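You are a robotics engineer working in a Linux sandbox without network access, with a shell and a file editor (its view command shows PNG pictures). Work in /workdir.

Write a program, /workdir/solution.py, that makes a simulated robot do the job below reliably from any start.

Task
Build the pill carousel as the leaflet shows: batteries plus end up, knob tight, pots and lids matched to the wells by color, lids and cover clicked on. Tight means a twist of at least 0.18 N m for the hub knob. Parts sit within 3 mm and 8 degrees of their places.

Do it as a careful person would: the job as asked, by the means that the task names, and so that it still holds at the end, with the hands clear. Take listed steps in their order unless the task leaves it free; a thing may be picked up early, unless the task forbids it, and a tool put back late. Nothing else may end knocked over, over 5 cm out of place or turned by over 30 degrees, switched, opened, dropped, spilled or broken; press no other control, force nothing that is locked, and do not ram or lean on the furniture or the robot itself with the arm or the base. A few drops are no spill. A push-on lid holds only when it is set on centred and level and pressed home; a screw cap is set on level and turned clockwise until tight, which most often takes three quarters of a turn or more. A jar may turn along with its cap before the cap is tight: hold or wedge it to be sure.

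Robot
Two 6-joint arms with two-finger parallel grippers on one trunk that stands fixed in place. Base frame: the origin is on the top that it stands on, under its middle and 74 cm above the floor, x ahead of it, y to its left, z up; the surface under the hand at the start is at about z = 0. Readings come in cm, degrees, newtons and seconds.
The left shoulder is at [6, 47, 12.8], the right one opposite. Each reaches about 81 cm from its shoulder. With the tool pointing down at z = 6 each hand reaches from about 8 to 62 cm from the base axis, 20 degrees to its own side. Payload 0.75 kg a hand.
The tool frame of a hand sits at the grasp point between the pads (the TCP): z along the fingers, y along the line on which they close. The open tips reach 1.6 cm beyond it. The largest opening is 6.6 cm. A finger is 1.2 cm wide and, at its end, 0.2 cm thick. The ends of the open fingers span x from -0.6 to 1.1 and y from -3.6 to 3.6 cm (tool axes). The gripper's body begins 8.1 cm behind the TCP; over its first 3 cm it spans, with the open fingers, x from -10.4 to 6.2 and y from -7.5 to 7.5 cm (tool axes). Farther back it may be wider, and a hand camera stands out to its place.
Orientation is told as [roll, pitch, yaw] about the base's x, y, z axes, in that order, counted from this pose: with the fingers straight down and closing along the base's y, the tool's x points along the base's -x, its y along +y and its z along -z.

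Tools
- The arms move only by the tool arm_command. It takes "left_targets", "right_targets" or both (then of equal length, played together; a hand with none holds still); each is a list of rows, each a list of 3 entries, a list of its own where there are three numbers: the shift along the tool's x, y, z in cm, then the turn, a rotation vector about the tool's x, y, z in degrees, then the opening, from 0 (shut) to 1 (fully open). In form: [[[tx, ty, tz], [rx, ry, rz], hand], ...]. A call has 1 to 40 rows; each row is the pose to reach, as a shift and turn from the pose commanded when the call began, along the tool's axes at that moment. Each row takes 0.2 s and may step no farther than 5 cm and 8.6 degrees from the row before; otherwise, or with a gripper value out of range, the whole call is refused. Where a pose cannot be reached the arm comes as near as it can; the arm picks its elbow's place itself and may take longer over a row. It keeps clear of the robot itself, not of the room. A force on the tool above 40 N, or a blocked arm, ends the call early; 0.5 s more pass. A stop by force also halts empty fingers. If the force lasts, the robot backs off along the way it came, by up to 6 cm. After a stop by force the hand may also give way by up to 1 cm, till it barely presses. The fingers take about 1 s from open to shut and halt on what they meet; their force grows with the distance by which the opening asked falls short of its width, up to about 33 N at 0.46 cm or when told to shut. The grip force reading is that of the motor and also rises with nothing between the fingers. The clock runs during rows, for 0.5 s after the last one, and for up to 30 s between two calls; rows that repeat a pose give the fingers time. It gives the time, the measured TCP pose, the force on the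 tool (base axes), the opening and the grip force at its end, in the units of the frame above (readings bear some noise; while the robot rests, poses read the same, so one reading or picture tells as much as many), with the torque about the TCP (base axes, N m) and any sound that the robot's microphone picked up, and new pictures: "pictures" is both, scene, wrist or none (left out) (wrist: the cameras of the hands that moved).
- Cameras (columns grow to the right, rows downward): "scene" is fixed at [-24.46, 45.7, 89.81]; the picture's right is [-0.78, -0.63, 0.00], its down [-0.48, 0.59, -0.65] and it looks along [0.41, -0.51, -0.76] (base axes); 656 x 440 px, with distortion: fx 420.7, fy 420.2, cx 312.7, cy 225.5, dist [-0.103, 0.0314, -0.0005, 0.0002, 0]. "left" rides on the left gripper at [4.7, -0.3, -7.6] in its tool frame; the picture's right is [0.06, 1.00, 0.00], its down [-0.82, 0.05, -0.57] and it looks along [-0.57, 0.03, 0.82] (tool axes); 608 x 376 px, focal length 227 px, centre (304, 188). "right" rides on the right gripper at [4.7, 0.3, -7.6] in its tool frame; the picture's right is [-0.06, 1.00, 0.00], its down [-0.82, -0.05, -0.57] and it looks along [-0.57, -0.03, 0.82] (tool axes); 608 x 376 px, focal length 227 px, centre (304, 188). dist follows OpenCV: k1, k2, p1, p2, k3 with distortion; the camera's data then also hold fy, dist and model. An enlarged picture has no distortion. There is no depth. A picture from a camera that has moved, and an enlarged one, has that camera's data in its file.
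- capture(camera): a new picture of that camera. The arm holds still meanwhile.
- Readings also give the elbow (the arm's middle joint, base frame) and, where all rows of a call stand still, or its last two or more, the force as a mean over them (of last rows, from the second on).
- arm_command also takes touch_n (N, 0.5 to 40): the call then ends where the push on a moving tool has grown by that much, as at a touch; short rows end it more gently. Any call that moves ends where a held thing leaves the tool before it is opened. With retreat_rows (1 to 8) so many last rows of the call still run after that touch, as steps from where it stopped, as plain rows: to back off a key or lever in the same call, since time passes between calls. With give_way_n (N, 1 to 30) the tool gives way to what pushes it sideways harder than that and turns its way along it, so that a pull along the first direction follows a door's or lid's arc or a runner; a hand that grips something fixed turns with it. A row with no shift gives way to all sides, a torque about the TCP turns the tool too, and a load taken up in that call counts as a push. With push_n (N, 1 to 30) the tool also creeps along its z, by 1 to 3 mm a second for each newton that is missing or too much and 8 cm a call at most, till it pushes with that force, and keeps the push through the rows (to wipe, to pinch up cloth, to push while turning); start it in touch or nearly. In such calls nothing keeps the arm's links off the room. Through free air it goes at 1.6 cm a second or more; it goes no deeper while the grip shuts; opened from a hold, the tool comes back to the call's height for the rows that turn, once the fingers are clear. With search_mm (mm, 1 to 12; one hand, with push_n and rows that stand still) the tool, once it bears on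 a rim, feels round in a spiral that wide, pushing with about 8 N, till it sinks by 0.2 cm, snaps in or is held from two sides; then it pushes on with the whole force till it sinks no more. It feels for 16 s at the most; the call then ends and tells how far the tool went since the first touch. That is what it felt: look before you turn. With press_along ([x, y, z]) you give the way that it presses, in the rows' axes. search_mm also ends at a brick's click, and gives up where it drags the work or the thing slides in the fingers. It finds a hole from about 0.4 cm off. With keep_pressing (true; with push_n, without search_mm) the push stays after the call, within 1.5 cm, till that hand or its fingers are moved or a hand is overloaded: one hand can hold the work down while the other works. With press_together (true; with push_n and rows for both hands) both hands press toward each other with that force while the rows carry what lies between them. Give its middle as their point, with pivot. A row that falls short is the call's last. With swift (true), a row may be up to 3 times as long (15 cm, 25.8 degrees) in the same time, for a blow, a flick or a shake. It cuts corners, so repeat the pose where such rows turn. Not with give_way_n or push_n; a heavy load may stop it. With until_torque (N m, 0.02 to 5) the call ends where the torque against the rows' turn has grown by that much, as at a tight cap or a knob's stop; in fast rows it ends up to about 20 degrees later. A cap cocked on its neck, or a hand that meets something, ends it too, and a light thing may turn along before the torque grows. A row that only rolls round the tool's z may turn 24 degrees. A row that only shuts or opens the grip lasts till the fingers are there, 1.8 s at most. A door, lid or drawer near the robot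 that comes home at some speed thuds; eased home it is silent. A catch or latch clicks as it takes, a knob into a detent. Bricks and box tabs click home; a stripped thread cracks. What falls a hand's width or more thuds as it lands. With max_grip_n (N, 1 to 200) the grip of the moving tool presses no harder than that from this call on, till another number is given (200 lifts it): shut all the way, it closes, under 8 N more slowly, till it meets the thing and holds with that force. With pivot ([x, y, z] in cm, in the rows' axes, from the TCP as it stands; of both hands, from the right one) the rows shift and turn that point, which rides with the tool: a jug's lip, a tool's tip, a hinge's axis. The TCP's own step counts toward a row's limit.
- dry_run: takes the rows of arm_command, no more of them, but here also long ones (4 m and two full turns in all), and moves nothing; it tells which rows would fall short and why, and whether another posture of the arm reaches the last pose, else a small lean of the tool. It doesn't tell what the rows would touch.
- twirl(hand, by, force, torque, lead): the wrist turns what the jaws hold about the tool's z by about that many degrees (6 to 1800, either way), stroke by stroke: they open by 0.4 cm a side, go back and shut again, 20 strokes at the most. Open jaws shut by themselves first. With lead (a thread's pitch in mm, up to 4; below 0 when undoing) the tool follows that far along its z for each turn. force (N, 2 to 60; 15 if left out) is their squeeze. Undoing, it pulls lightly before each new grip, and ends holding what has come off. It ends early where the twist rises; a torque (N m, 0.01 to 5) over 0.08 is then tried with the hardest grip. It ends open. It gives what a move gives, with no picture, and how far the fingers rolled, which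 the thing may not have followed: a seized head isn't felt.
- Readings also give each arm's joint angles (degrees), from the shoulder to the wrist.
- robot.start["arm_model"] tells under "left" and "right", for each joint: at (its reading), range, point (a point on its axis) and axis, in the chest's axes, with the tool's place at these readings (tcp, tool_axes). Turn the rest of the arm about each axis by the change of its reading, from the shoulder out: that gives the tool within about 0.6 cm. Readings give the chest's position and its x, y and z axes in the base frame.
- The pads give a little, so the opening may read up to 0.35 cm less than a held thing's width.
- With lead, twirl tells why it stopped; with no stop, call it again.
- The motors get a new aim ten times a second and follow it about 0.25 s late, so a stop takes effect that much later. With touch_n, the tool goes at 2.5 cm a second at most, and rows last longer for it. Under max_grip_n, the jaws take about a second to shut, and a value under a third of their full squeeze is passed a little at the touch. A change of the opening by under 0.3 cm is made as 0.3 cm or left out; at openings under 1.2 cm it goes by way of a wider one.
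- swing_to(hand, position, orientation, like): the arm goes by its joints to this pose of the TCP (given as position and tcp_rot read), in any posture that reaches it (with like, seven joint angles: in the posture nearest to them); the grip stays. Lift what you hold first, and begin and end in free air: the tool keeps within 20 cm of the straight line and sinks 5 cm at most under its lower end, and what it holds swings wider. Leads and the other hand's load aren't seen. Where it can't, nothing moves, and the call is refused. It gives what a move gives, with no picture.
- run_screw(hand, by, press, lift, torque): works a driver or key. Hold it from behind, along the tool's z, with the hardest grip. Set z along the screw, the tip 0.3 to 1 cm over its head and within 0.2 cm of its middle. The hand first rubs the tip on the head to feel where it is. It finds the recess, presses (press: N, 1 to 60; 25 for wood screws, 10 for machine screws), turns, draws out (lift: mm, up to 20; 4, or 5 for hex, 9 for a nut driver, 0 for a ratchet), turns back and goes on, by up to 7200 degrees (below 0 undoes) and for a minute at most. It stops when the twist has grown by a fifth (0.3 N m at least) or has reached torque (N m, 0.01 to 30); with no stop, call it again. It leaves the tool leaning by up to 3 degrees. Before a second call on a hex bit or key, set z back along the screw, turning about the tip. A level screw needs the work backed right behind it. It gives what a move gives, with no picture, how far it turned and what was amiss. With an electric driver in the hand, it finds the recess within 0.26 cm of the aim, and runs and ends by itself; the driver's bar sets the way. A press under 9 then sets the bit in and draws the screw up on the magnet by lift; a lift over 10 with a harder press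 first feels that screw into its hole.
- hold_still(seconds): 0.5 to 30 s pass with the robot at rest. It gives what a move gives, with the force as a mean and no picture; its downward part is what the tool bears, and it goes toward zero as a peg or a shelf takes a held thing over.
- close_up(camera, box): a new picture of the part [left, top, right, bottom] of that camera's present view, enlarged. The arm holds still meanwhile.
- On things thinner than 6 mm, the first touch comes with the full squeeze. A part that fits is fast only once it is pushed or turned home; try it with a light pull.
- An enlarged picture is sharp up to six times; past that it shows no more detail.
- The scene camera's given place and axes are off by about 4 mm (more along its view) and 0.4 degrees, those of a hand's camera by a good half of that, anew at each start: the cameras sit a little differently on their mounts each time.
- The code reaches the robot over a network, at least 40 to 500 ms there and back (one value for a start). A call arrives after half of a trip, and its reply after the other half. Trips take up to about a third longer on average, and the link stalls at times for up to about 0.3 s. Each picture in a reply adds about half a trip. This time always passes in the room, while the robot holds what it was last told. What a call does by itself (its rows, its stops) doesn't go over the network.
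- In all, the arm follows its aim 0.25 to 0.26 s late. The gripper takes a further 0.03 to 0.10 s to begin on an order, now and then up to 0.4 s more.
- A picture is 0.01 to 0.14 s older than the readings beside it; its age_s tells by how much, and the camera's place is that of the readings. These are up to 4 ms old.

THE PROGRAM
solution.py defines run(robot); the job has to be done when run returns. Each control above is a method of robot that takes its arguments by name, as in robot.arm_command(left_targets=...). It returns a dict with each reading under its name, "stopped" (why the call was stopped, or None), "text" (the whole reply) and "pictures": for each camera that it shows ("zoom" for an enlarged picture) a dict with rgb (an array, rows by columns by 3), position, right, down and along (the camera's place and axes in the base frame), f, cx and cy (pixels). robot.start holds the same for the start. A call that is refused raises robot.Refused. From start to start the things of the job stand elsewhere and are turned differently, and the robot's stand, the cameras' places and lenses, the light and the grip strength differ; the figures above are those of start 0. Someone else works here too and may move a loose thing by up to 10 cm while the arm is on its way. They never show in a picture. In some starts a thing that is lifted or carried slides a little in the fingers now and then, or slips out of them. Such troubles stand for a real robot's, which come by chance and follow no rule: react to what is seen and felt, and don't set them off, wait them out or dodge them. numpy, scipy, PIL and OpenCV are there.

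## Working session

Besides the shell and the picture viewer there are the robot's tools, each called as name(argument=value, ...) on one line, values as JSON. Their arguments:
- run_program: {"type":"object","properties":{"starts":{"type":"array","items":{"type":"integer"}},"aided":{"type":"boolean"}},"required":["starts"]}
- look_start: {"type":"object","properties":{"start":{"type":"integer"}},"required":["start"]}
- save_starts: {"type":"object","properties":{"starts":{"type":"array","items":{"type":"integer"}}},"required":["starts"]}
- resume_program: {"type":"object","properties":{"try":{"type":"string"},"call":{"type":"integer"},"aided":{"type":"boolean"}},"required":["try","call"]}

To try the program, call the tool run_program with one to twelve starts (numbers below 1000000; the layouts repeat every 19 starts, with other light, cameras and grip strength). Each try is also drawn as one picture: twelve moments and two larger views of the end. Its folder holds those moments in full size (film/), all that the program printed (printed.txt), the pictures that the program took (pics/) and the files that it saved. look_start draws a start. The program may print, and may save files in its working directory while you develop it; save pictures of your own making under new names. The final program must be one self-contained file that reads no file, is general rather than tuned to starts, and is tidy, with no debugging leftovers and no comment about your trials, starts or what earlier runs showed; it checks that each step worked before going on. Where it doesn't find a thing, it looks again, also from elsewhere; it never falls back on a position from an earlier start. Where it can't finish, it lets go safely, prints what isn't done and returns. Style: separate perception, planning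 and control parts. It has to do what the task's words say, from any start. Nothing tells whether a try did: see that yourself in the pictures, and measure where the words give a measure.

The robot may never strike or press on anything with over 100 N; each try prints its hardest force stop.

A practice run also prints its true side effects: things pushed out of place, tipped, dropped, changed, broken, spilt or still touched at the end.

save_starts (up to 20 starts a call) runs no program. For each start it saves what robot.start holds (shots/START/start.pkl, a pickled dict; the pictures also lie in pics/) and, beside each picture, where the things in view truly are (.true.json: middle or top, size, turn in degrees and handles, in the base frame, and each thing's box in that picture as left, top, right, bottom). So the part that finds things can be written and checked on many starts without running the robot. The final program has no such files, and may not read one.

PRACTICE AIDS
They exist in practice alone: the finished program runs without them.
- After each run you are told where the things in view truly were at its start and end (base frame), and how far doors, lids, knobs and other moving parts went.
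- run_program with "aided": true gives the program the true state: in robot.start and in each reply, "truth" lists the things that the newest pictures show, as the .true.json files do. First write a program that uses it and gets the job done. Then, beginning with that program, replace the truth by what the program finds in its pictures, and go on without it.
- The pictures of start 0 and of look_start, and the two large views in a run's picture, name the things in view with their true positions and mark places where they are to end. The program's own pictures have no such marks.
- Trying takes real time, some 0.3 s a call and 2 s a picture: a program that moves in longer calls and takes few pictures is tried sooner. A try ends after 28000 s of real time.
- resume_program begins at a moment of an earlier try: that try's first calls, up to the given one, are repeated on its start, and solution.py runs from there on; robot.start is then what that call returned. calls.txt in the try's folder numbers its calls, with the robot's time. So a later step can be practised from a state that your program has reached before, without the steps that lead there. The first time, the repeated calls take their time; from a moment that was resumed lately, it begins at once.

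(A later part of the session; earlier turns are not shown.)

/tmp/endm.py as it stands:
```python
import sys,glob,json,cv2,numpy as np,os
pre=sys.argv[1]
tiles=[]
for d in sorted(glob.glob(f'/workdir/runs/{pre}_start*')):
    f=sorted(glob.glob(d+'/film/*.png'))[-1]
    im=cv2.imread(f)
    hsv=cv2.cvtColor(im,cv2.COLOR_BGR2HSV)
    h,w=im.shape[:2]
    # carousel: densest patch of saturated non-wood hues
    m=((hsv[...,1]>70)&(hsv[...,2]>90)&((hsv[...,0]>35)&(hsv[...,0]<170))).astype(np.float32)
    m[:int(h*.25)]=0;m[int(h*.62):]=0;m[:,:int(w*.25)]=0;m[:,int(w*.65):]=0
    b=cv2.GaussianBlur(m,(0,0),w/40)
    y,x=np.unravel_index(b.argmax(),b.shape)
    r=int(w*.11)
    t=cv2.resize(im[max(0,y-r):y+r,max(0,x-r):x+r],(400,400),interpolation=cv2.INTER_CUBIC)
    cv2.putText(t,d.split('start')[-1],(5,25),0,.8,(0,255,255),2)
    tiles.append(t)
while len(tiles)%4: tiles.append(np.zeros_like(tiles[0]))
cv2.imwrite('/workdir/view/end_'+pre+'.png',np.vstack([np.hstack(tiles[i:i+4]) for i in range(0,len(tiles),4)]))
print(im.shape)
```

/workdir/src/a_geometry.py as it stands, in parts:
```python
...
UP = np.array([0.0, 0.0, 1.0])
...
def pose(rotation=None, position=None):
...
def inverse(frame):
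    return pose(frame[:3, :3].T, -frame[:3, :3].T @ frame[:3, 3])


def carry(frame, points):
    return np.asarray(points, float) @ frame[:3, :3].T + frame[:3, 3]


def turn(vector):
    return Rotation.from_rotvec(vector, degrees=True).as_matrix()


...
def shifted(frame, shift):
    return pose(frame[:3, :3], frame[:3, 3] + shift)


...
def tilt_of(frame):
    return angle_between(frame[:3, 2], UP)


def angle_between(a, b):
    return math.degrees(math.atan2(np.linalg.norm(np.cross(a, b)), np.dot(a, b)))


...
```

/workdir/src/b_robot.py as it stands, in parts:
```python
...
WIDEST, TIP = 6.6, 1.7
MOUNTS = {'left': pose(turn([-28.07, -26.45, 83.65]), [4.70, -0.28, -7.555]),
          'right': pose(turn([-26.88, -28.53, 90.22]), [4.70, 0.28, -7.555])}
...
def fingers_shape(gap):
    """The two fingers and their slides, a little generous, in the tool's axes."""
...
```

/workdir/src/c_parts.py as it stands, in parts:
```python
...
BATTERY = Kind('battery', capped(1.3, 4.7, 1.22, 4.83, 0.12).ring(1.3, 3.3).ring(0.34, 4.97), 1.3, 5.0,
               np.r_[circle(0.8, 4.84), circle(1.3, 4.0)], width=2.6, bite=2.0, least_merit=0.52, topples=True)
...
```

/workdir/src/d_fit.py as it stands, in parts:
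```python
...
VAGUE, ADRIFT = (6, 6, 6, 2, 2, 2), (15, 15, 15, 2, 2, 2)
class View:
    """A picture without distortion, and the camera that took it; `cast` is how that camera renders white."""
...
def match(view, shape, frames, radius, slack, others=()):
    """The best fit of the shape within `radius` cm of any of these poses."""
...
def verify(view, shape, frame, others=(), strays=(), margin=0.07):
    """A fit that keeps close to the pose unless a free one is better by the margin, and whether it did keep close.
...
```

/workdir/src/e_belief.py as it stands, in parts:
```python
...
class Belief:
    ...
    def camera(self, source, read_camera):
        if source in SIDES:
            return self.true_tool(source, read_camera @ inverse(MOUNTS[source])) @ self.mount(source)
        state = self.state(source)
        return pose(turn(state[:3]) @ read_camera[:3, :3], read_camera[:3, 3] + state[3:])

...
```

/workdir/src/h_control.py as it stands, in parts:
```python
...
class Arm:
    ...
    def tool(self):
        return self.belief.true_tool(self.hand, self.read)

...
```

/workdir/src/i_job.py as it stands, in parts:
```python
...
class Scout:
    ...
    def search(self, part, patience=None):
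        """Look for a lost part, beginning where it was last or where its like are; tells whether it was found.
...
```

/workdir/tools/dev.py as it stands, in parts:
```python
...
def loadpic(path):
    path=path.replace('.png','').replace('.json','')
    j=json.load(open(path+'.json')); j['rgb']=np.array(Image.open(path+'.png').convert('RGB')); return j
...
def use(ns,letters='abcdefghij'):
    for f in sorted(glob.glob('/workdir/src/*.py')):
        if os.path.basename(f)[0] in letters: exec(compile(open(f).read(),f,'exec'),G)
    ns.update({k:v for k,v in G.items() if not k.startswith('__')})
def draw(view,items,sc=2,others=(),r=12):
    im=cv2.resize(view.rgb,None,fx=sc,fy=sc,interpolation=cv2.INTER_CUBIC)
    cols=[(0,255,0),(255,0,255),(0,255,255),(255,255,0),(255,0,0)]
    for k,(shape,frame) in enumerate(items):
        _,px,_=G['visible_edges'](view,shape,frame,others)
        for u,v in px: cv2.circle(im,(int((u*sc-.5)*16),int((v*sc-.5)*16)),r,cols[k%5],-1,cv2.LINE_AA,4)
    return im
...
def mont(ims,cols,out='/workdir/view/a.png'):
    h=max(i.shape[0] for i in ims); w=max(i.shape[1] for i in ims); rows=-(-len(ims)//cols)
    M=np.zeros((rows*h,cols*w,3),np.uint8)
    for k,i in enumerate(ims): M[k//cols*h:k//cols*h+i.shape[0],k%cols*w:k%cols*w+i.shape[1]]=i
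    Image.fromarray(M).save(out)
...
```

```bash
cd /workdir; python /tmp/endm.py 051; ls runs/051_start179/pics | grep png | head -70 | tr '\n' ' '; python - <<'EOF'
import cv2,glob,numpy as np,os
fs=sorted(glob.glob('/workdir/runs/051_start179/pics/*zoom.png'))[26:56]
t=[]
for f in fs:
    im=cv2.resize(cv2.imread(f),(320,198)); cv2.putText(im,os.path.basename(f)[:3],(3,18),0,.6,(0,255,255),2); t.append(im)
cv2.imwrite('/workdir/view/a.png',np.vstack([np.hstack(t[i:i+5]) for i in range(0,30,5)]))
EOF
```

```text
(400, 640, 3)
000_left.png 000_right.png 000_scene.png 006_zoom.png 010_zoom.png 012_zoom.png 015_zoom.png 018_zoom.png 020_zoom.png 023_zoom.png 026_zoom.png 028_zoom.png 031_zoom.png 032_zoom.png 036_zoom.png 038_zoom.png 041_zoom.png 044_zoom.png 046_zoom.png 049_zoom.png 052_zoom.png 054_zoom.png 057_zoom.png 061_zoom.png 064_zoom.png 066_zoom.png 071_zoom.png 074_zoom.png 076_zoom.png 079_zoom.png 086_zoom.png 090_zoom.png 096_zoom.png 101_zoom.png 105_zoom.png 117_zoom.png 121_zoom.png 124_zoom.png 131_zoom.png 139_zoom.png 145_zoom.png 154_zoom.png 160_zoom.png 162_zoom.png 169_zoom.png 174_zoom.png 181_zoom.png 189_zoom.png 196_zoom.png 198_zoom.png 208_zoom.png 212_zoom.png 219_zoom.png 229_zoom.png 231_zoom.png 239_zoom.png 241_zoom.png 247_zoom.png 257_zoom.png 263_zoom.png 265_zoom.png 273_zoom.png 278_zoom.png 280_zoom.png 287_zoom.png 289_zoom.png 296_zoom.png 300_zoom.png 306_zoom.png 313_zoom.png 
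```

View /workdir/view/end_051.png

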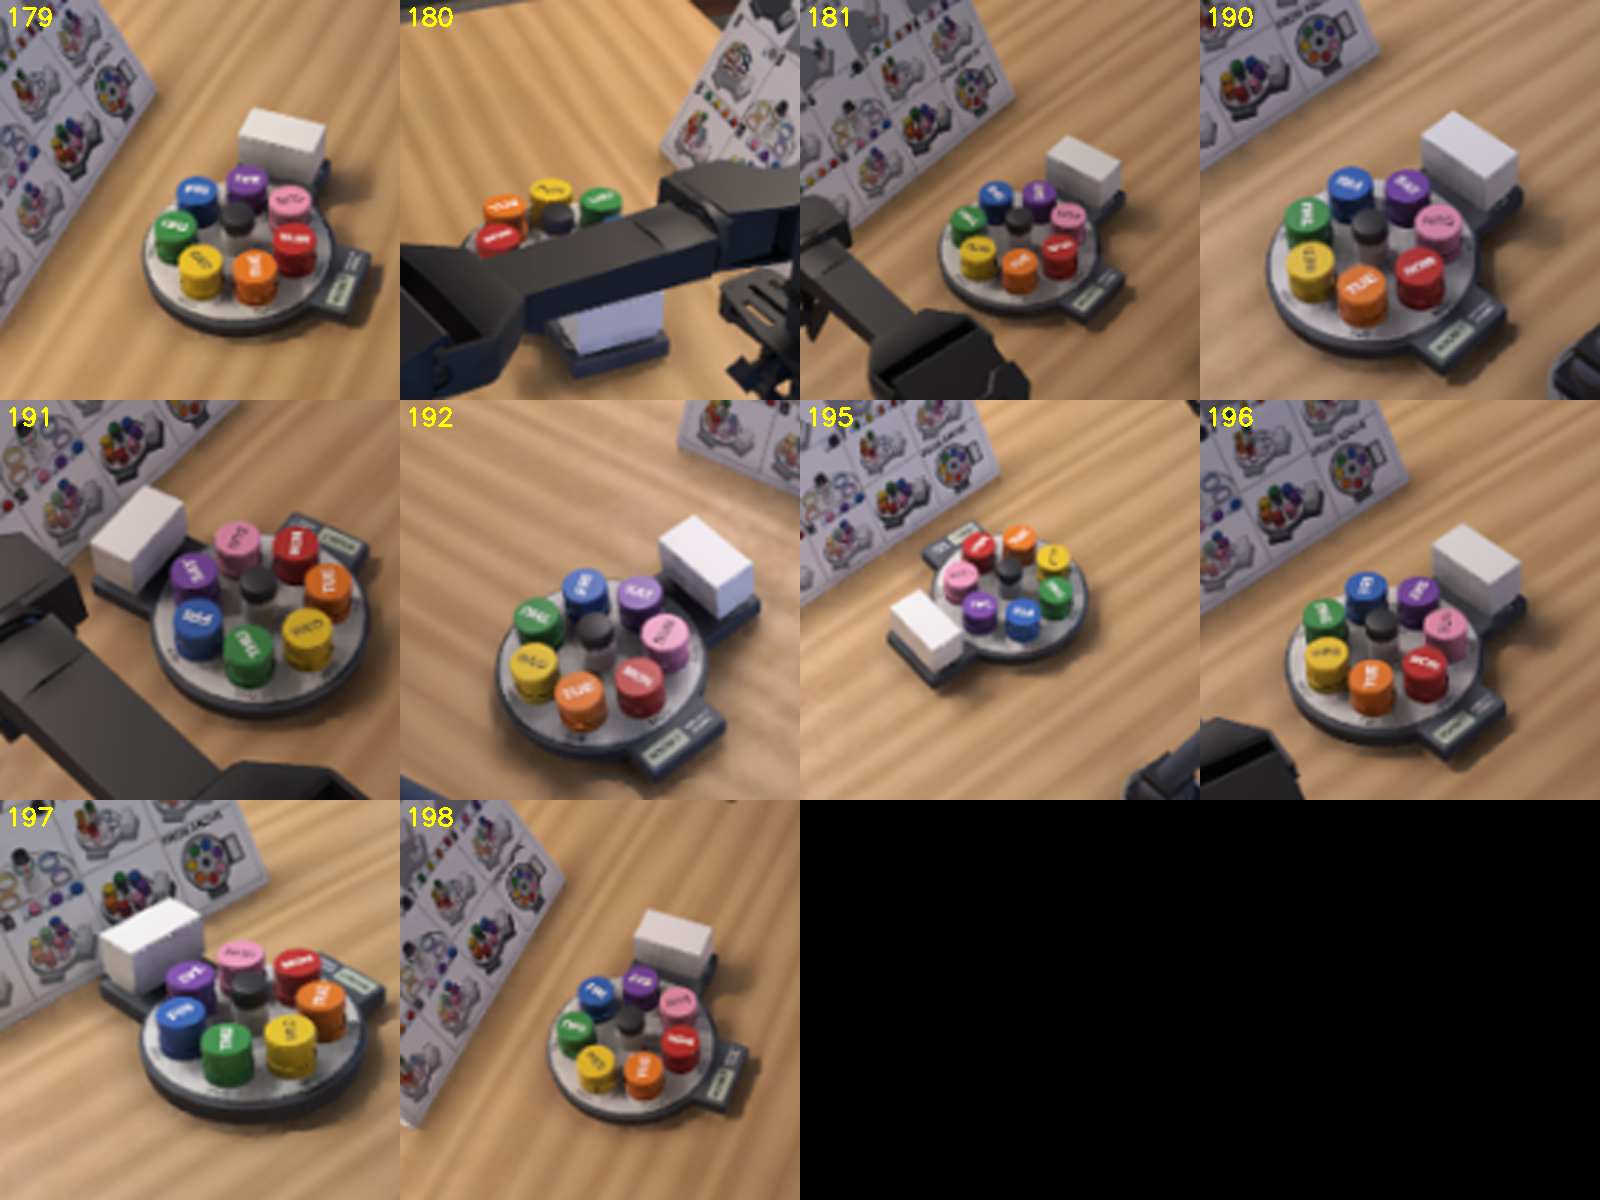

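View /workdir/view/a.png

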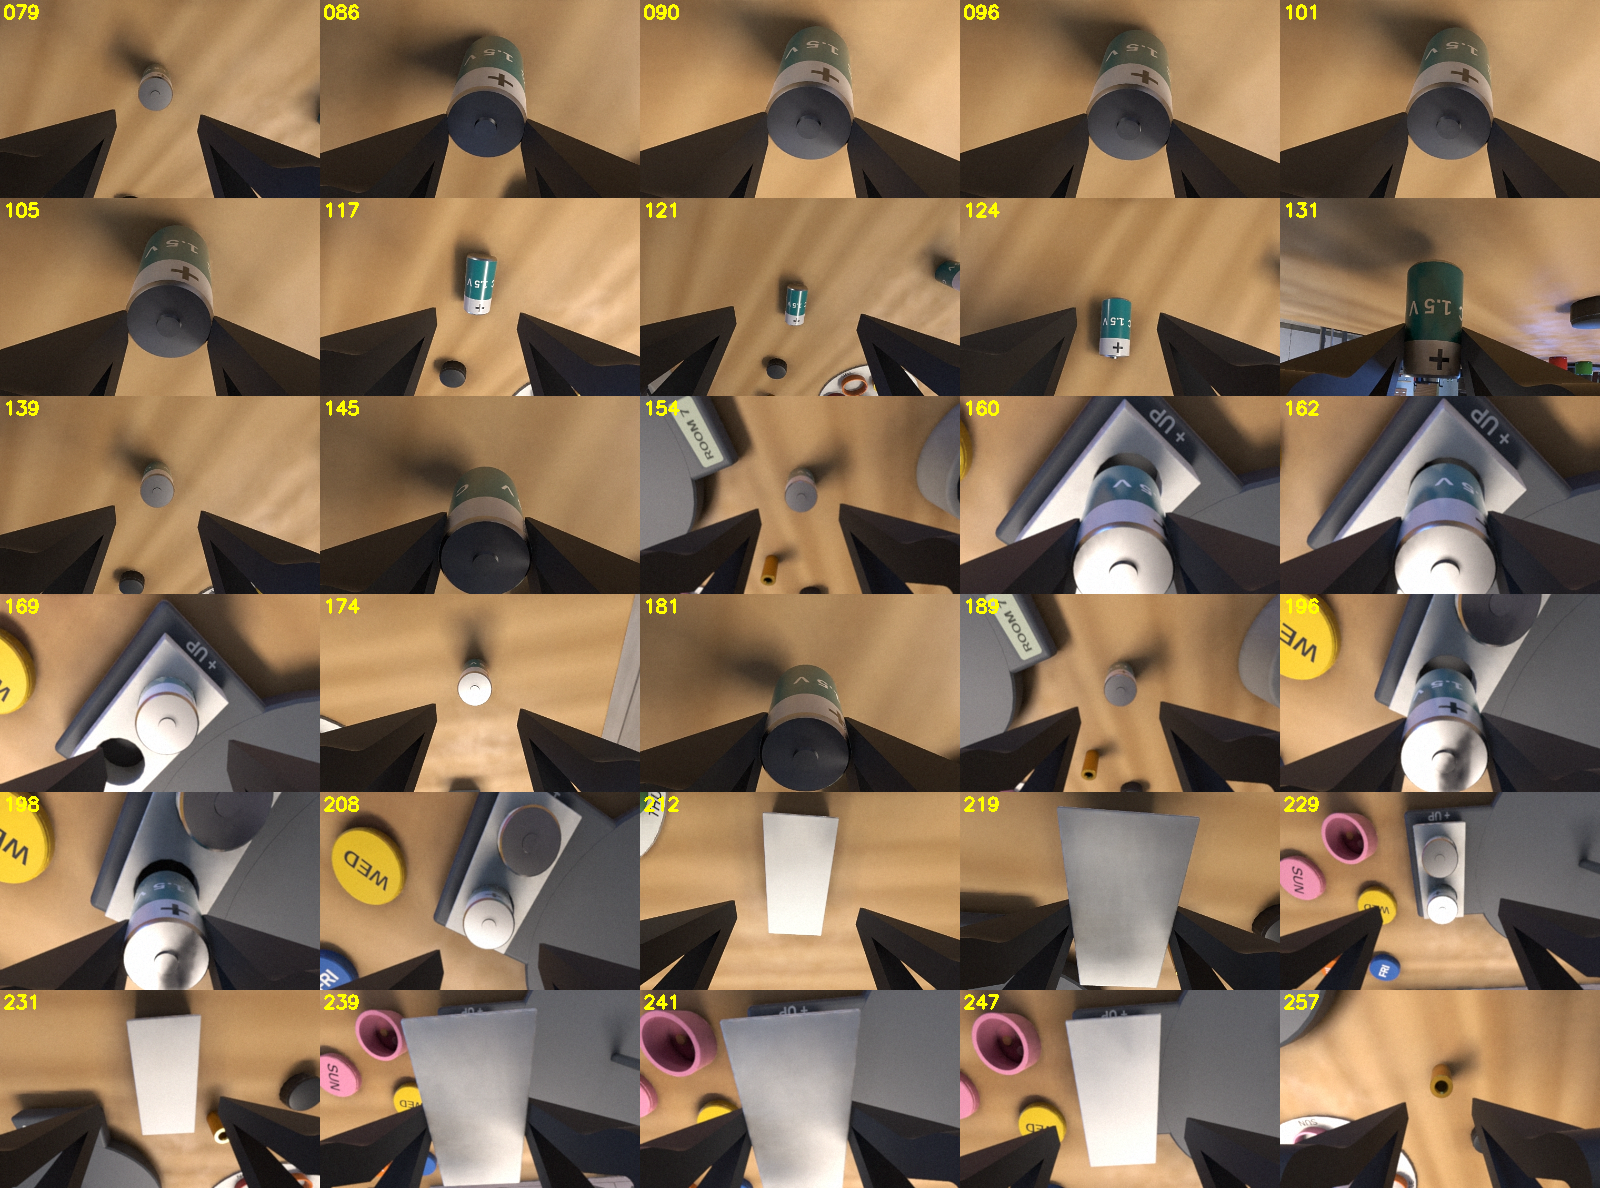

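```bash
cd /workdir/tools; sed -n 1,80p dev.py; cat ../runs/051_start179/pics/086_zoom.json; echo; sed -n 68,112p ../runs/051_start179/calls.txt | tr '\n' ';'
```

```text
import sys, json, glob, pickle, os, time
import numpy as np, cv2
from PIL import Image
np.set_printoptions(precision=2,suppress=True,linewidth=170)
def loadpic(path):
    path=path.replace('.png','').replace('.json','')
    j=json.load(open(path+'.json')); j['rgb']=np.array(Image.open(path+'.png').convert('RGB')); return j
import types
_m=types.ModuleType('src'); sys.modules['src']=_m; G=_m.__dict__
G['note']=lambda *a:None
def use(ns,letters='abcdefghij'):
    for f in sorted(glob.glob('/workdir/src/*.py')):
        if os.path.basename(f)[0] in letters: exec(compile(open(f).read(),f,'exec'),G)
    ns.update({k:v for k,v in G.items() if not k.startswith('__')})
def draw(view,items,sc=2,others=(),r=12):
    im=cv2.resize(view.rgb,None,fx=sc,fy=sc,interpolation=cv2.INTER_CUBIC)
    cols=[(0,255,0),(255,0,255),(0,255,255),(255,255,0),(255,0,0)]
    for k,(shape,frame) in enumerate(items):
        _,px,_=G['visible_edges'](view,shape,frame,others)
        for u,v in px: cv2.circle(im,(int((u*sc-.5)*16),int((v*sc-.5)*16)),r,cols[k%5],-1,cv2.LINE_AA,4)
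    return im
def label(im,t,y=14,x=3):
    im=np.ascontiguousarray(im); cv2.putText(im,t,(int(x),int(y)),0,.45,(0,0,0),3); cv2.putText(im,t,(int(x),int(y)),0,.45,(255,255,0),1); return im
def mont(ims,cols,out='/workdir/view/a.png'):
    h=max(i.shape[0] for i in ims); w=max(i.shape[1] for i in ims); rows=-(-len(ims)//cols)
    M=np.zeros((rows*h,cols*w,3),np.uint8)
    for k,i in enumerate(ims): M[k//cols*h:k//cols*h+i.shape[0],k%cols*w:k%cols*w+i.shape[1]]=i
    Image.fromarray(M).save(out)
def getviews(run):
    """views of a run; v.call is the call number"""
    L=pickle.load(open(run+'/log.pkl','rb')); files=sorted((f for f in glob.glob(run+'/pics/*.png') if not os.path.basename(f).startswith('000')),key=lambda f:int(os.path.basename(f).split('_')[0])); out=[]; last=L[0][2]
    files=files[len(files)-sum(len(r.get('pictures',())) for _,_,r in L[1:]):]
    for n,(name,k,r) in enumerate(L[1:],1):
        if 'left_position' in r: last=r
        for cam in r.get('pictures',()):
            f=files.pop(0); h=k.get('camera',cam)
            v=G['View'](loadpic(f),h); v.name=f.split('/')[-1][:-4]; v.source=h; v.call=n
            if h!='scene':
                v.gap=last[h+'_finger_gap']; v.blockers=[(G['fingers_shape'](v.gap),v.camera@G['inverse'](G['MOUNTS'][h]))]
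            out.append(v)
    return out
def plot(curves,w=420,h=260,title=''):
    im=np.full((h,w,3),255,np.uint8); xs=np.concatenate([np.asarray(c[0],float) for c in curves]); ys=np.concatenate([np.asarray(c[1],float) for c in curves])
    x0,x1,y0,y1=xs.min(),xs.max()+1e-6,ys.min(),ys.max()+1e-6; cols=[(200,0,0),(0,130,0),(0,0,220),(200,120,0),(150,0,180),(0,150,150)]
    P=lambda x,y:(int(35+(x-x0)/(x1-x0)*(w-45)),int(h-20-(y-y0)/(y1-y0)*(h-40)))
    if y0<0<y1: cv2.line(im,P(x0,0),P(x1,0),(190,190,190))
    for k,c in enumerate(curves):
        pts=[P(x,y) for x,y in zip(c[0],c[1])]
        for p in pts: cv2.circle(im,p,2,cols[k%6],-1)
        if len(c)<3: cv2.polylines(im,[np.array(pts)],False,cols[k%6],1,cv2.LINE_AA)
    for t,p in ((f'{y1:.2f}',(0,22)),(f'{y0:.2f}',(0,h-20)),(f'{x0:.1f}',(30,h-4)),(f'{x1:.1f}',(w-45,h-4)),(title,(100,12))): cv2.putText(im,t,p,0,.4,(0,0,0),1)
    return im
def calibrated(run):
    """views with the cameras and the world of the checkpoint that follows each"""
    V=getviews('/workdir/runs/'+run); cks=sorted((int(f.split('_')[-1][:-4]),f) for f in glob.glob(f'/workdir/runs/{run}/ck_*.pkl'))
    first=open(f'/workdir/runs/{run}/notes.txt').readline(); off=int(first.split()[4]) if first.startswith('[0 p0 0s] CHECKPOINT') else 0
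    for v in V:
        f=next((f for n,f in cks if n>=v.call+off),cks[-1][1]); v.world=loadworld(f)
        v.camera=v.world.belief.camera(v.source,v.read_camera)
        if v.source!='scene': v.tool=v.camera@G['inverse'](v.world.belief.mount(v.source)); v.blockers=[(G['fingers_shape'](v.gap),v.tool)]
    return V
def loadworld(f):
    state=pickle.load(open(f,'rb')); world=G['World']()
    world.belief.mean, world.belief.spread = state['mean'], state['spread']
    world.belief.slots = {k if isinstance(k, str) else world.parts[k]: v for k, v in state['slots'].items()}
    for part, values in zip(world.parts, state['parts']):
        vars(part).update(values); part.carrier = None if values.get('carrier') is None else world.parts[values['carrier']]
    return world
{"position": [15.3, 2.14, 14.55], "right": [0.9352, 0.3537, 0.0194], "down": [0.2906, -0.7976, 0.5285], "along": [0.2024, -0.4887, -0.8487], "f": 562.0, "cx": 321.4, "cy": 339.6, "age_s": 0.022}
68 181.9 s arm_command;69 184.5 s arm_command;70 189.1 s arm_command;71 189.4 s close_up;72 191.2 s arm_command;73 193.6 s arm_command;74 196.0 s arm_command;75 197.0 s swing_to;76 197.3 s close_up;77 199.0 s arm_command;78 201.5 s arm_command;79 204.0 s arm_command;80 204.3 s close_up;81 206.2 s arm_command;82 208.8 s arm_command;83 211.3 s arm_command;84 211.6 s close_up;85 213.3 s arm_command;86 215.7 s arm_command;87 218.3 s arm_command;88 220.8 s arm_command;89 222.0 s arm_command;90 223.2 s arm_command;91 226.2 s arm_command;92 229.2 s arm_command;93 230.2 s swing_to;94 230.5 s close_up;95 233.3 s arm_command;96 235.7 s arm_command;97 237.2 s arm_command;98 237.4 s close_up;99 243.7 s arm_command;100 244.1 s close_up;101 244.7 s dry_run;102 247.1 s arm_command;103 249.5 s arm_command;104 251.3 s arm_command;105 257.0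 s arm_command;106 257.3 s close_up;107 260.2 s arm_command;108 261.4 s arm_command;109 262.6 s arm_command;110 265.6 s arm_command;111 272.0 s arm_command;112 273.0 s swing_to;
```

```bash
cd /workdir/tools; cat > /tmp/t.py <<'EOF'
from dev import *
use(globals(),'abcdef')
def vw(n,run='051_start179',hand='left',gap=2.4):
    v=View(loadpic(f'/workdir/runs/{run}/pics/{n}_zoom'),hand,gap); v.tool=v.camera@inverse(MOUNTS[hand]); v.blockers=[(fingers_shape(gap),v.tool)]; return v
ims=[]
for n in ('086','090','105','145','181'):
    v=vw(n); tool=v.tool
    pads=carry(tool,[0.2,0,TIP-0.15])
    frame=pose(None,pads-(5-2+.15)*UP)
    best=[]
    for drop in (0,0.8,1.6,2.4):
        for swing in (-30,-20,-10,0,10,20,30):
            p=carry(tool,[0,0,TIP-.5])
            s=pose(None,p-drop*UP)@pose(turn(swing*tool[:3,1]))@shifted(frame,-p)
            f=match(v,BATTERY.shape,[s],1.0,VAGUE); best.append((f.support,drop,swing,f))
    best.sort(key=lambda b:-b[0])
    f=best[0][3]
    print(n,'tool tilt',round(angle_between(tool[:3,2],-UP),1),[(round(b[0],2),b[1],b[2]) for b in best[:6]],'top in tool',carry(inverse(tool)@f.pose,[0,0,5]),'tilt',round(tilt_of(f.pose),1))
    t=time.process_time()
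    for drops in ((0,.8),(0,.8,1.6)):
        p=carry(tool,[0,0,TIP-.5])
        strays=[pose(None,p-d*UP)@pose(turn(s*tool[:3,1]))@shifted(frame,-p) for s in (-30,-20,-10,0,10,20,30) for d in drops]
        g,firm=verify(v,BATTERY.shape,frame,(),strays); print('   ',drops,round(g.support,2),firm,carry(inverse(tool)@g.pose,[0,0,5]),round(tilt_of(g.pose),1))
    ims.append(draw(v,[(BATTERY.shape,f.pose),(BATTERY.shape,frame)],1))
mont(ims,3)
EOF
PYTHONPATH=. python /tmp/t.py
```

```text
Traceback (most recent call last):
  File "/tmp/t.py", line 1, in <module>
    from dev import *
  File "/workdir/tools/dev.py", line 2, in <module>
    import numpy as np, cv2
ModuleNotFoundError: No module named 'cv2'
```

View /workdir/view/a.png

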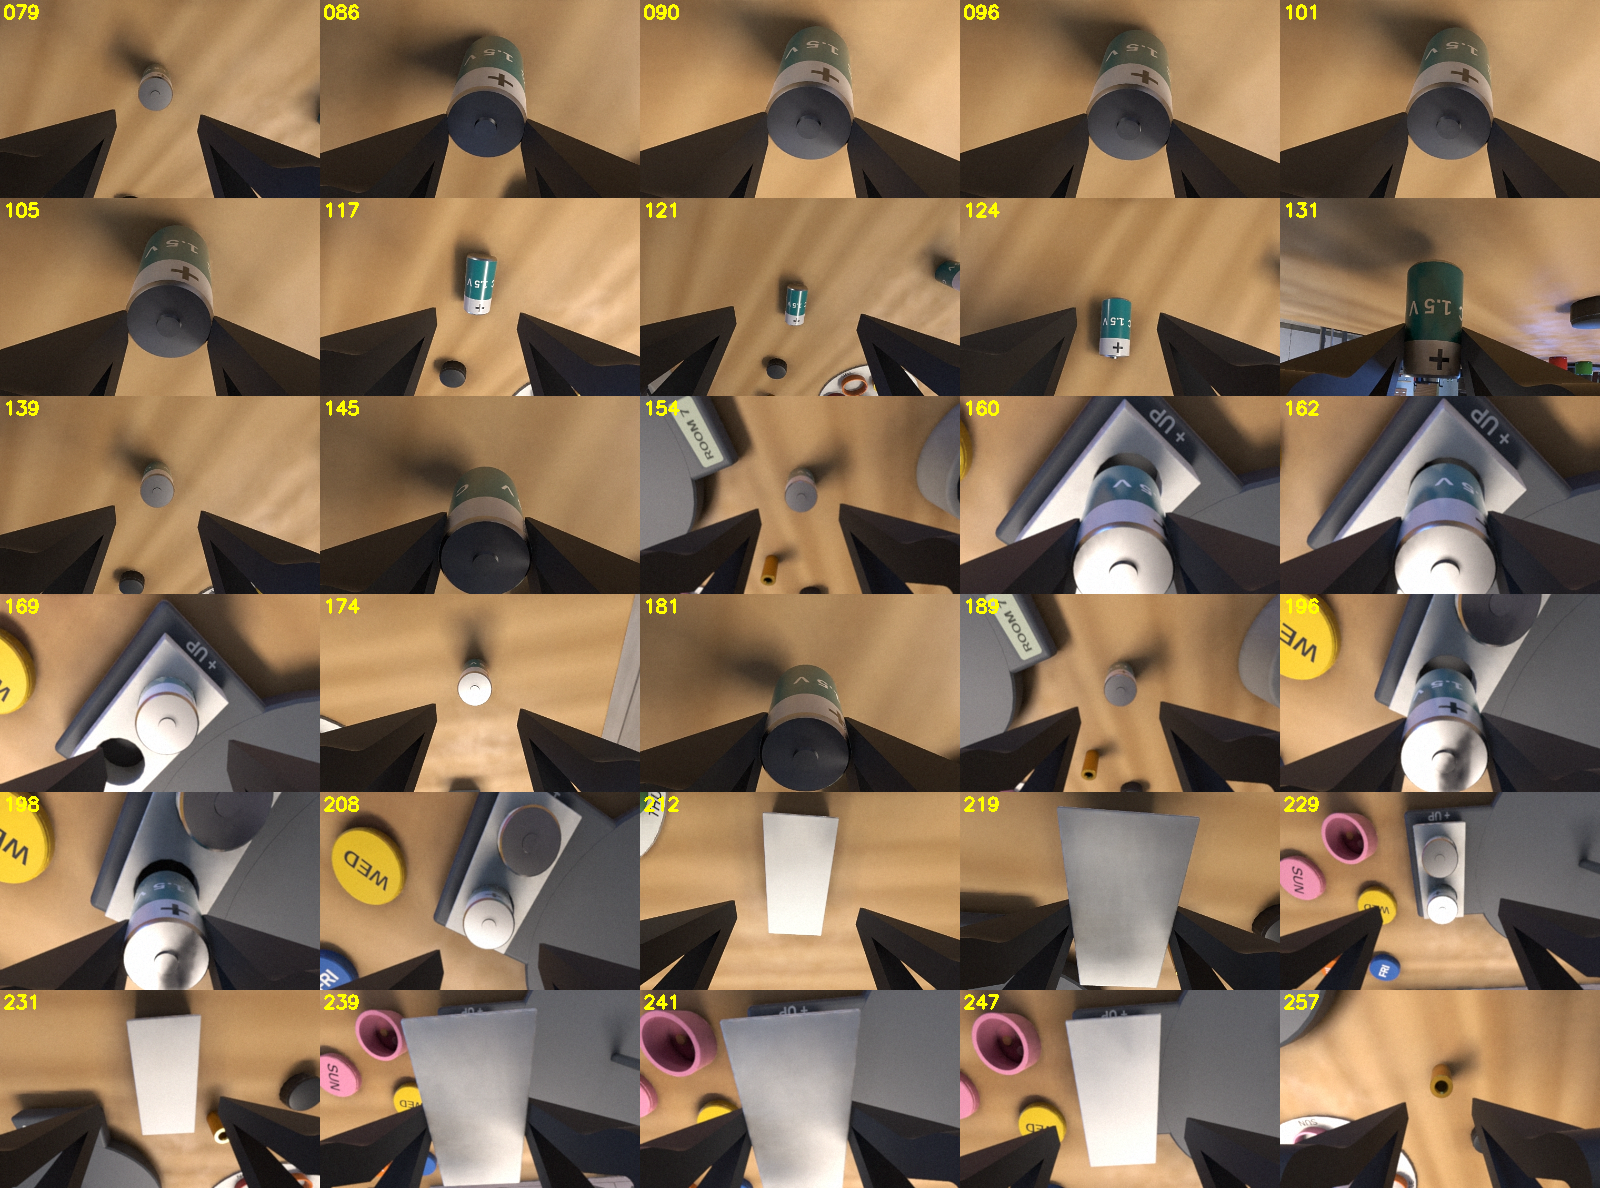

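```bash
cd /workdir/tools; PYTHONPATH=.:$PYTHONPATH python /tmp/t.py
```

```text
086 tool tilt 3.4 [(0.72, 0.8, 10), (0.72, 1.6, 10), (0.72, 2.4, 10), (0.72, 1.6, 20), (0.72, 2.4, 20), (0.52, 0.8, 0)] top in tool [ 0.64 -0.15  0.87] tilt 11.6
    (0, 0.8) 0.33 True [ 0.52 -0.13 -0.48] 0.6
    (0, 0.8, 1.6) 0.33 True [ 0.52 -0.13 -0.48] 0.6
090 tool tilt 3.1 [(0.76, 1.6, 20), (0.76, 2.4, 10), (0.76, 0.8, 10), (0.76, 2.4, 20), (0.76, 1.6, 10), (0.55, 0.8, 0)] top in tool [ 0.64 -0.16  0.87] tilt 11.2
    (0, 0.8) 0.55 False [ 0.8  -0.17  0.77] 6.6
    (0, 0.8, 1.6) 0.32 True [ 0.54 -0.13 -0.51] 0.8
105 tool tilt 3.4 [(0.73, 1.6, 20), (0.73, 2.4, 10), (0.73, 0.8, 10), (0.73, 1.6, 10), (0.73, 2.4, 20), (0.73, 2.4, 30)] top in tool [ 0.64 -0.16  0.87] tilt 11.4
    (0, 0.8) 0.54 False [ 0.8  -0.18  0.77] 6.7
    (0, 0.8, 1.6) 0.33 True [ 0.54 -0.13 -0.51] 1.0
145 tool tilt 3.3 [(0.72, 0, 0), (0.72, 1.6, 10), (0.72, 0, 10), (0.72, 2.4, 10), (0.72, 0.8, 10), (0.72, 0, 30)] top in tool [ 0.29 -0.12 -0.68] tilt 3.5
    (0, 0.8) 0.72 False [ 0.29 -0.12 -0.68] 3.5
    (0, 0.8, 1.6) 0.72 False [ 0.29 -0.12 -0.68] 3.5
181 tool tilt 3.1 [(0.74, 1.6, 20), (0.74, 0, 0), (0.74, 1.6, 10), (0.74, 0, 10), (0.74, 0.8, 10), (0.74, 2.4, 10)] top in tool [ 0.4  -0.12 -0.69] tilt 3.6
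    (0, 0.8) 0.72 True [ 0.4  -0.12 -0.69] 3.5
    (0, 0.8, 1.6) 0.72 True [ 0.4  -0.12 -0.69] 3.5
```

View /workdir/view/a.png

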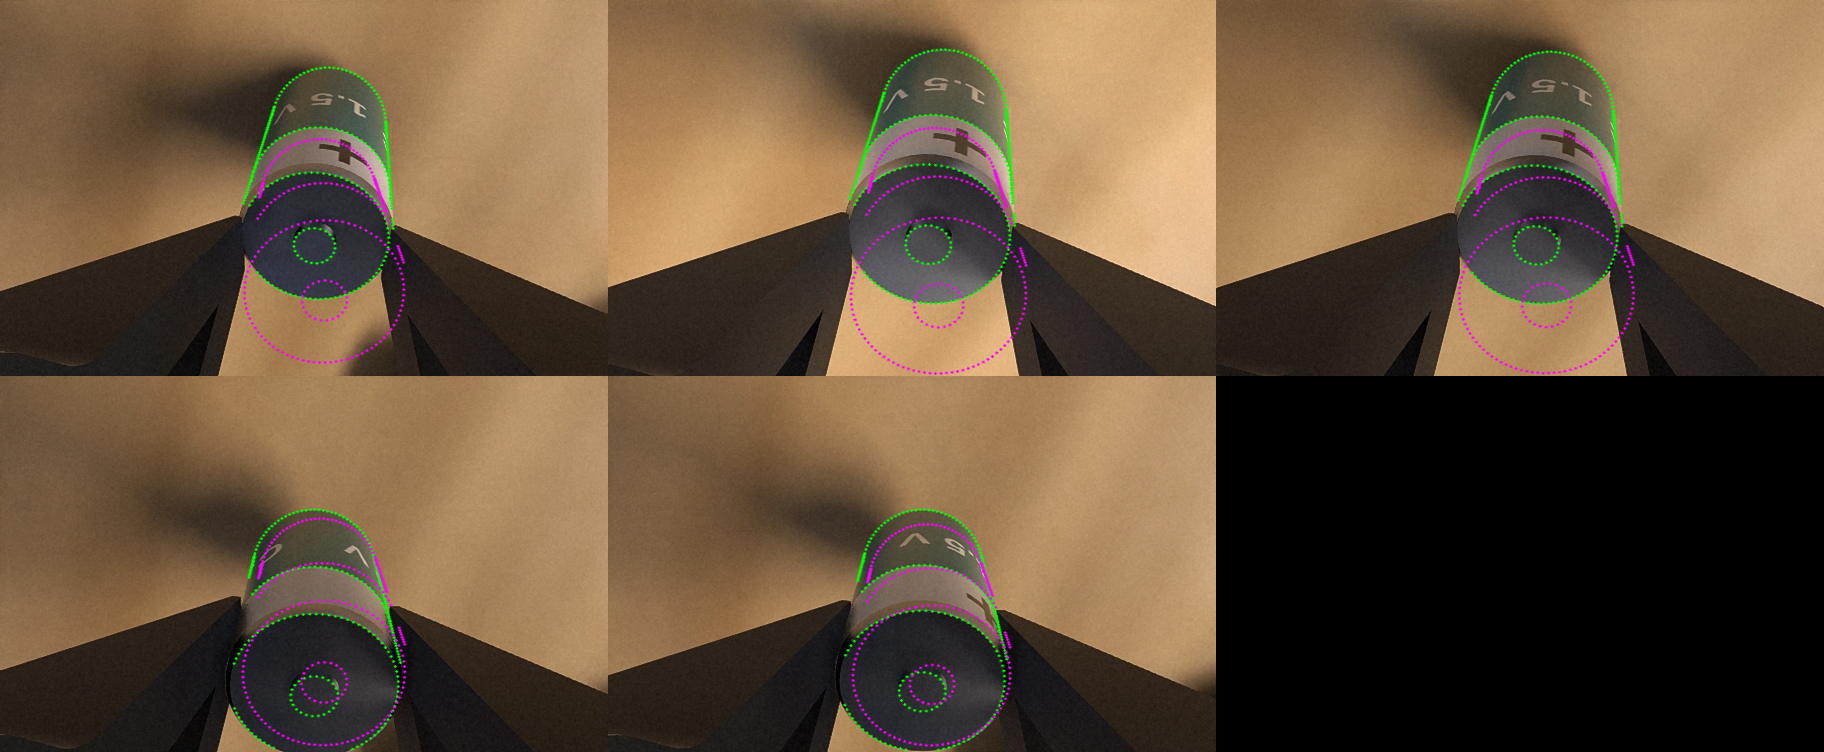

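```bash
cd /workdir; grep -n "def measure_hold" -A22 src/f_sight.py; grep -h -i "hold\|held" runs/049_start171/notes.txt | head -5; cat tools/slips.py | head -40
```

```text
269:    def measure_hold(self, view, margin):
270-        """Take in how the held part sits between the fingers; tells whether it shows there."""
271-        hold, tool = self.world.hold, self.tool_of(self.correct(view))
272-        view.blockers.pop()
273-        frame, pads = view.camera @ hold.gripped, carry(tool, [0, 0, TIP - 0.5])
274-        strays = [pose(None, pads - drop * UP) @ pose(turn(swing * tool[:3, 1])) @ shifted(frame, -pads)
275-                  for swing in (-30, -20, -10, 0, 10, 20, 30) for drop in (0, 0.8)]
276-        fit, firm = verify(view, hold.part.kind.shape, frame, self.around(hold.part, frame), strays, margin)
277-        note('   in hand', hold.part, 'sup', fit.support, fit.count, 'firm' if firm else 'SLID', 'pos', (inverse(tool) @ fit.pose)[:3, 3], 'moved', tool[:3, :3].T @ (fit.pose[:3, 3] - frame[:3, 3]), tool[:3, :3].T @ turn_vector(fit.pose[:3, :3] @ frame[:3, :3].T), 'tint', skin_tint(view, hold.part.kind, fit.pose))  #dev
278-        if fit.support < 0.36:
279-            return False
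280-        hold.seen = inverse(view.camera) @ fit.pose
281-        if not firm or np.linalg.norm(fit.pose[:3, 3] - frame[:3, 3]) > 0.35:
282-            hold.gripped = hold.seen
283-        return True
284-
285-    def measure_seated(self, view, part):
286-        """The pose of a part that has just been let go, or None if it doesn't show where it was left."""
287-        frame = self.world.pose_of(part)
288-        strays = [shifted(frame, lift * UP) for lift in (0, 0.7, 1.4, 2.1)]
289-        fit, firm = verify(self.correct(view), part.kind.shape, frame, self.around(part, frame), strays)
290-        note('   seated', part, 'sup', fit.support, fit.count, firm, fit.pose[:3, 3] - frame[:3, 3], tilt_of(fit.pose))  #dev
291-        if fit.support < 0.42:
from dev import *
import re
for d in sorted(glob.glob('/workdir/runs/*')):
    if not os.path.exists(d+'/log.pkl') or not os.path.exists(d+'/notes.txt'): continue
    t=open(d+'/notes.txt').read()
    if 'left the tool' not in t and 'left the fingers' not in t: continue
    L=pickle.load(open(d+'/log.pkl','rb'))
    for i,(n,a,r) in enumerate(L):
        if 'left the tool' in str(r.get('stopped')):
            h='left' if 'left_targets' in a else 'right'; prev=next(x[2] for x in L[i-1::-1] if h+'_position' in x[2])
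            mv=[l for l in t.splitlines() if ' MOVE ' in l and int(l[1:].split()[0])<=i][-1:]
            f=[l for l in t.splitlines() if ' found ' in l and int(l[1:].split()[0])>=i][:1]
            print(d.split('/')[-1],i,re.search(r'row \d+',r['stopped']).group(0),'of',len(a[h+'_targets']),' '.join(mv[0].split()[4:6]) if mv else '',prev[h+'_position'],'->',r[h+'_position'],re.findall('heard:.*',r['text']),f[0].split('found')[1].split('sup')[0] if f else '')
```

```bash
cd /workdir; python - <<'EOF'
import glob,re,collections,numpy as np
D=collections.defaultdict(list)
for f in glob.glob('runs/04[0-79]_start*/notes.txt')+glob.glob('runs/03*_start*/notes.txt'):
    for l in open(f):
        m=re.search(r'in hand (?:\w+ )??(battery|cover|bushing|wheel|knob|pot|lid) sup ([\d.]+) (\d+) (\w+)',l)
        if m: D[m[1]].append((float(m[2]),m[4],f.split('/')[1],l[:150]))
for k,v in D.items():
    s=np.array([x[0] for x in v]); print(k,len(s),'pct1/5/50',np.percentile(s,[1,5,50]).round(2),'<.5:',(s<.5).sum(),'<.45:',(s<.45).sum(),'<.36:',(s<.36).sum())
for k,v in D.items():
    for x in sorted(v)[:6]:
        if x[0]<.5: print(x[2],x[3])
EOF
```

```text
battery 204 pct1/5/50 [0.53 0.58 0.72] <.5: 0 <.45: 0 <.36: 0
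cover 92 pct1/5/50 [0.62 0.64 0.79] <.5: 0 <.45: 0 <.36: 0
bushing 81 pct1/5/50 [0.56 0.58 0.67] <.5: 0 <.45: 0 <.36: 0
wheel 74 pct1/5/50 [0.56 0.57 0.65] <.5: 0 <.45: 0 <.36: 0
knob 85 pct1/5/50 [0.44 0.46 0.53] <.5: 20 <.45: 2 <.36: 0
pot 589 pct1/5/50 [0.53 0.57 0.66] <.5: 1 <.45: 0 <.36: 0
lid 635 pct1/5/50 [0.56 0.6  0.7 ] <.5: 0 <.45: 0 <.36: 0
046_start203 [225 p57 951s]    in hand knob sup 0.42 176 firm pos [-0.05  0.04  2.01] moved [-0.07  0.04 -0.07] [0.04 0.11 0.  ] tint [220.83   0.11   0.13]

046_start203 [223 p56 944s]    in hand knob sup 0.44 170 firm pos [-0.06  0.04  2.03] moved [-0.07  0.04 -0.06] [ 0.07  0.11 -0.  ] tint [207.75   0.11   0.14]

032_start100 [207 p54 398s]    in hand knob sup 0.46 203 firm pos [-0.11 -0.02  2.2 ] moved [-0.14 -0.02  0.05] [-0.05  0.26  0.  ] tint [205.71   0.09   0.15]

032_start100 [209 p55 403s]    in hand knob sup 0.46 218 firm pos [-0.11 -0.02  2.17] moved [-0.14 -0.02  0.04] [-0.08  0.25 -0.01] tint [240.     0.06   0.14]

046_start278 [196 p53 756s]    in hand knob sup 0.46 198 firm pos [ 0.17 -0.    1.85] moved [ 0.04  0.   -0.25] [ 0.01  0.07 -0.  ] tint [234.91   0.23   0.06]

036_start142 [197 p53 419s]    in hand knob sup 0.48 206 firm pos [-0.01  0.02  2.18] moved [0.02 0.02 0.08] [-0.35  0.64 -0.02] tint [240.     0.21   0.08]

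049_start188 [402 p88 1151s]    in hand purple pot sup 0.46 223 firm pos [ 0.14 -0.03  3.52] moved [-0.03 -0.02 -0.07] [0.4  0.85 0.02] tint [266.74   0.7    0.16]
```

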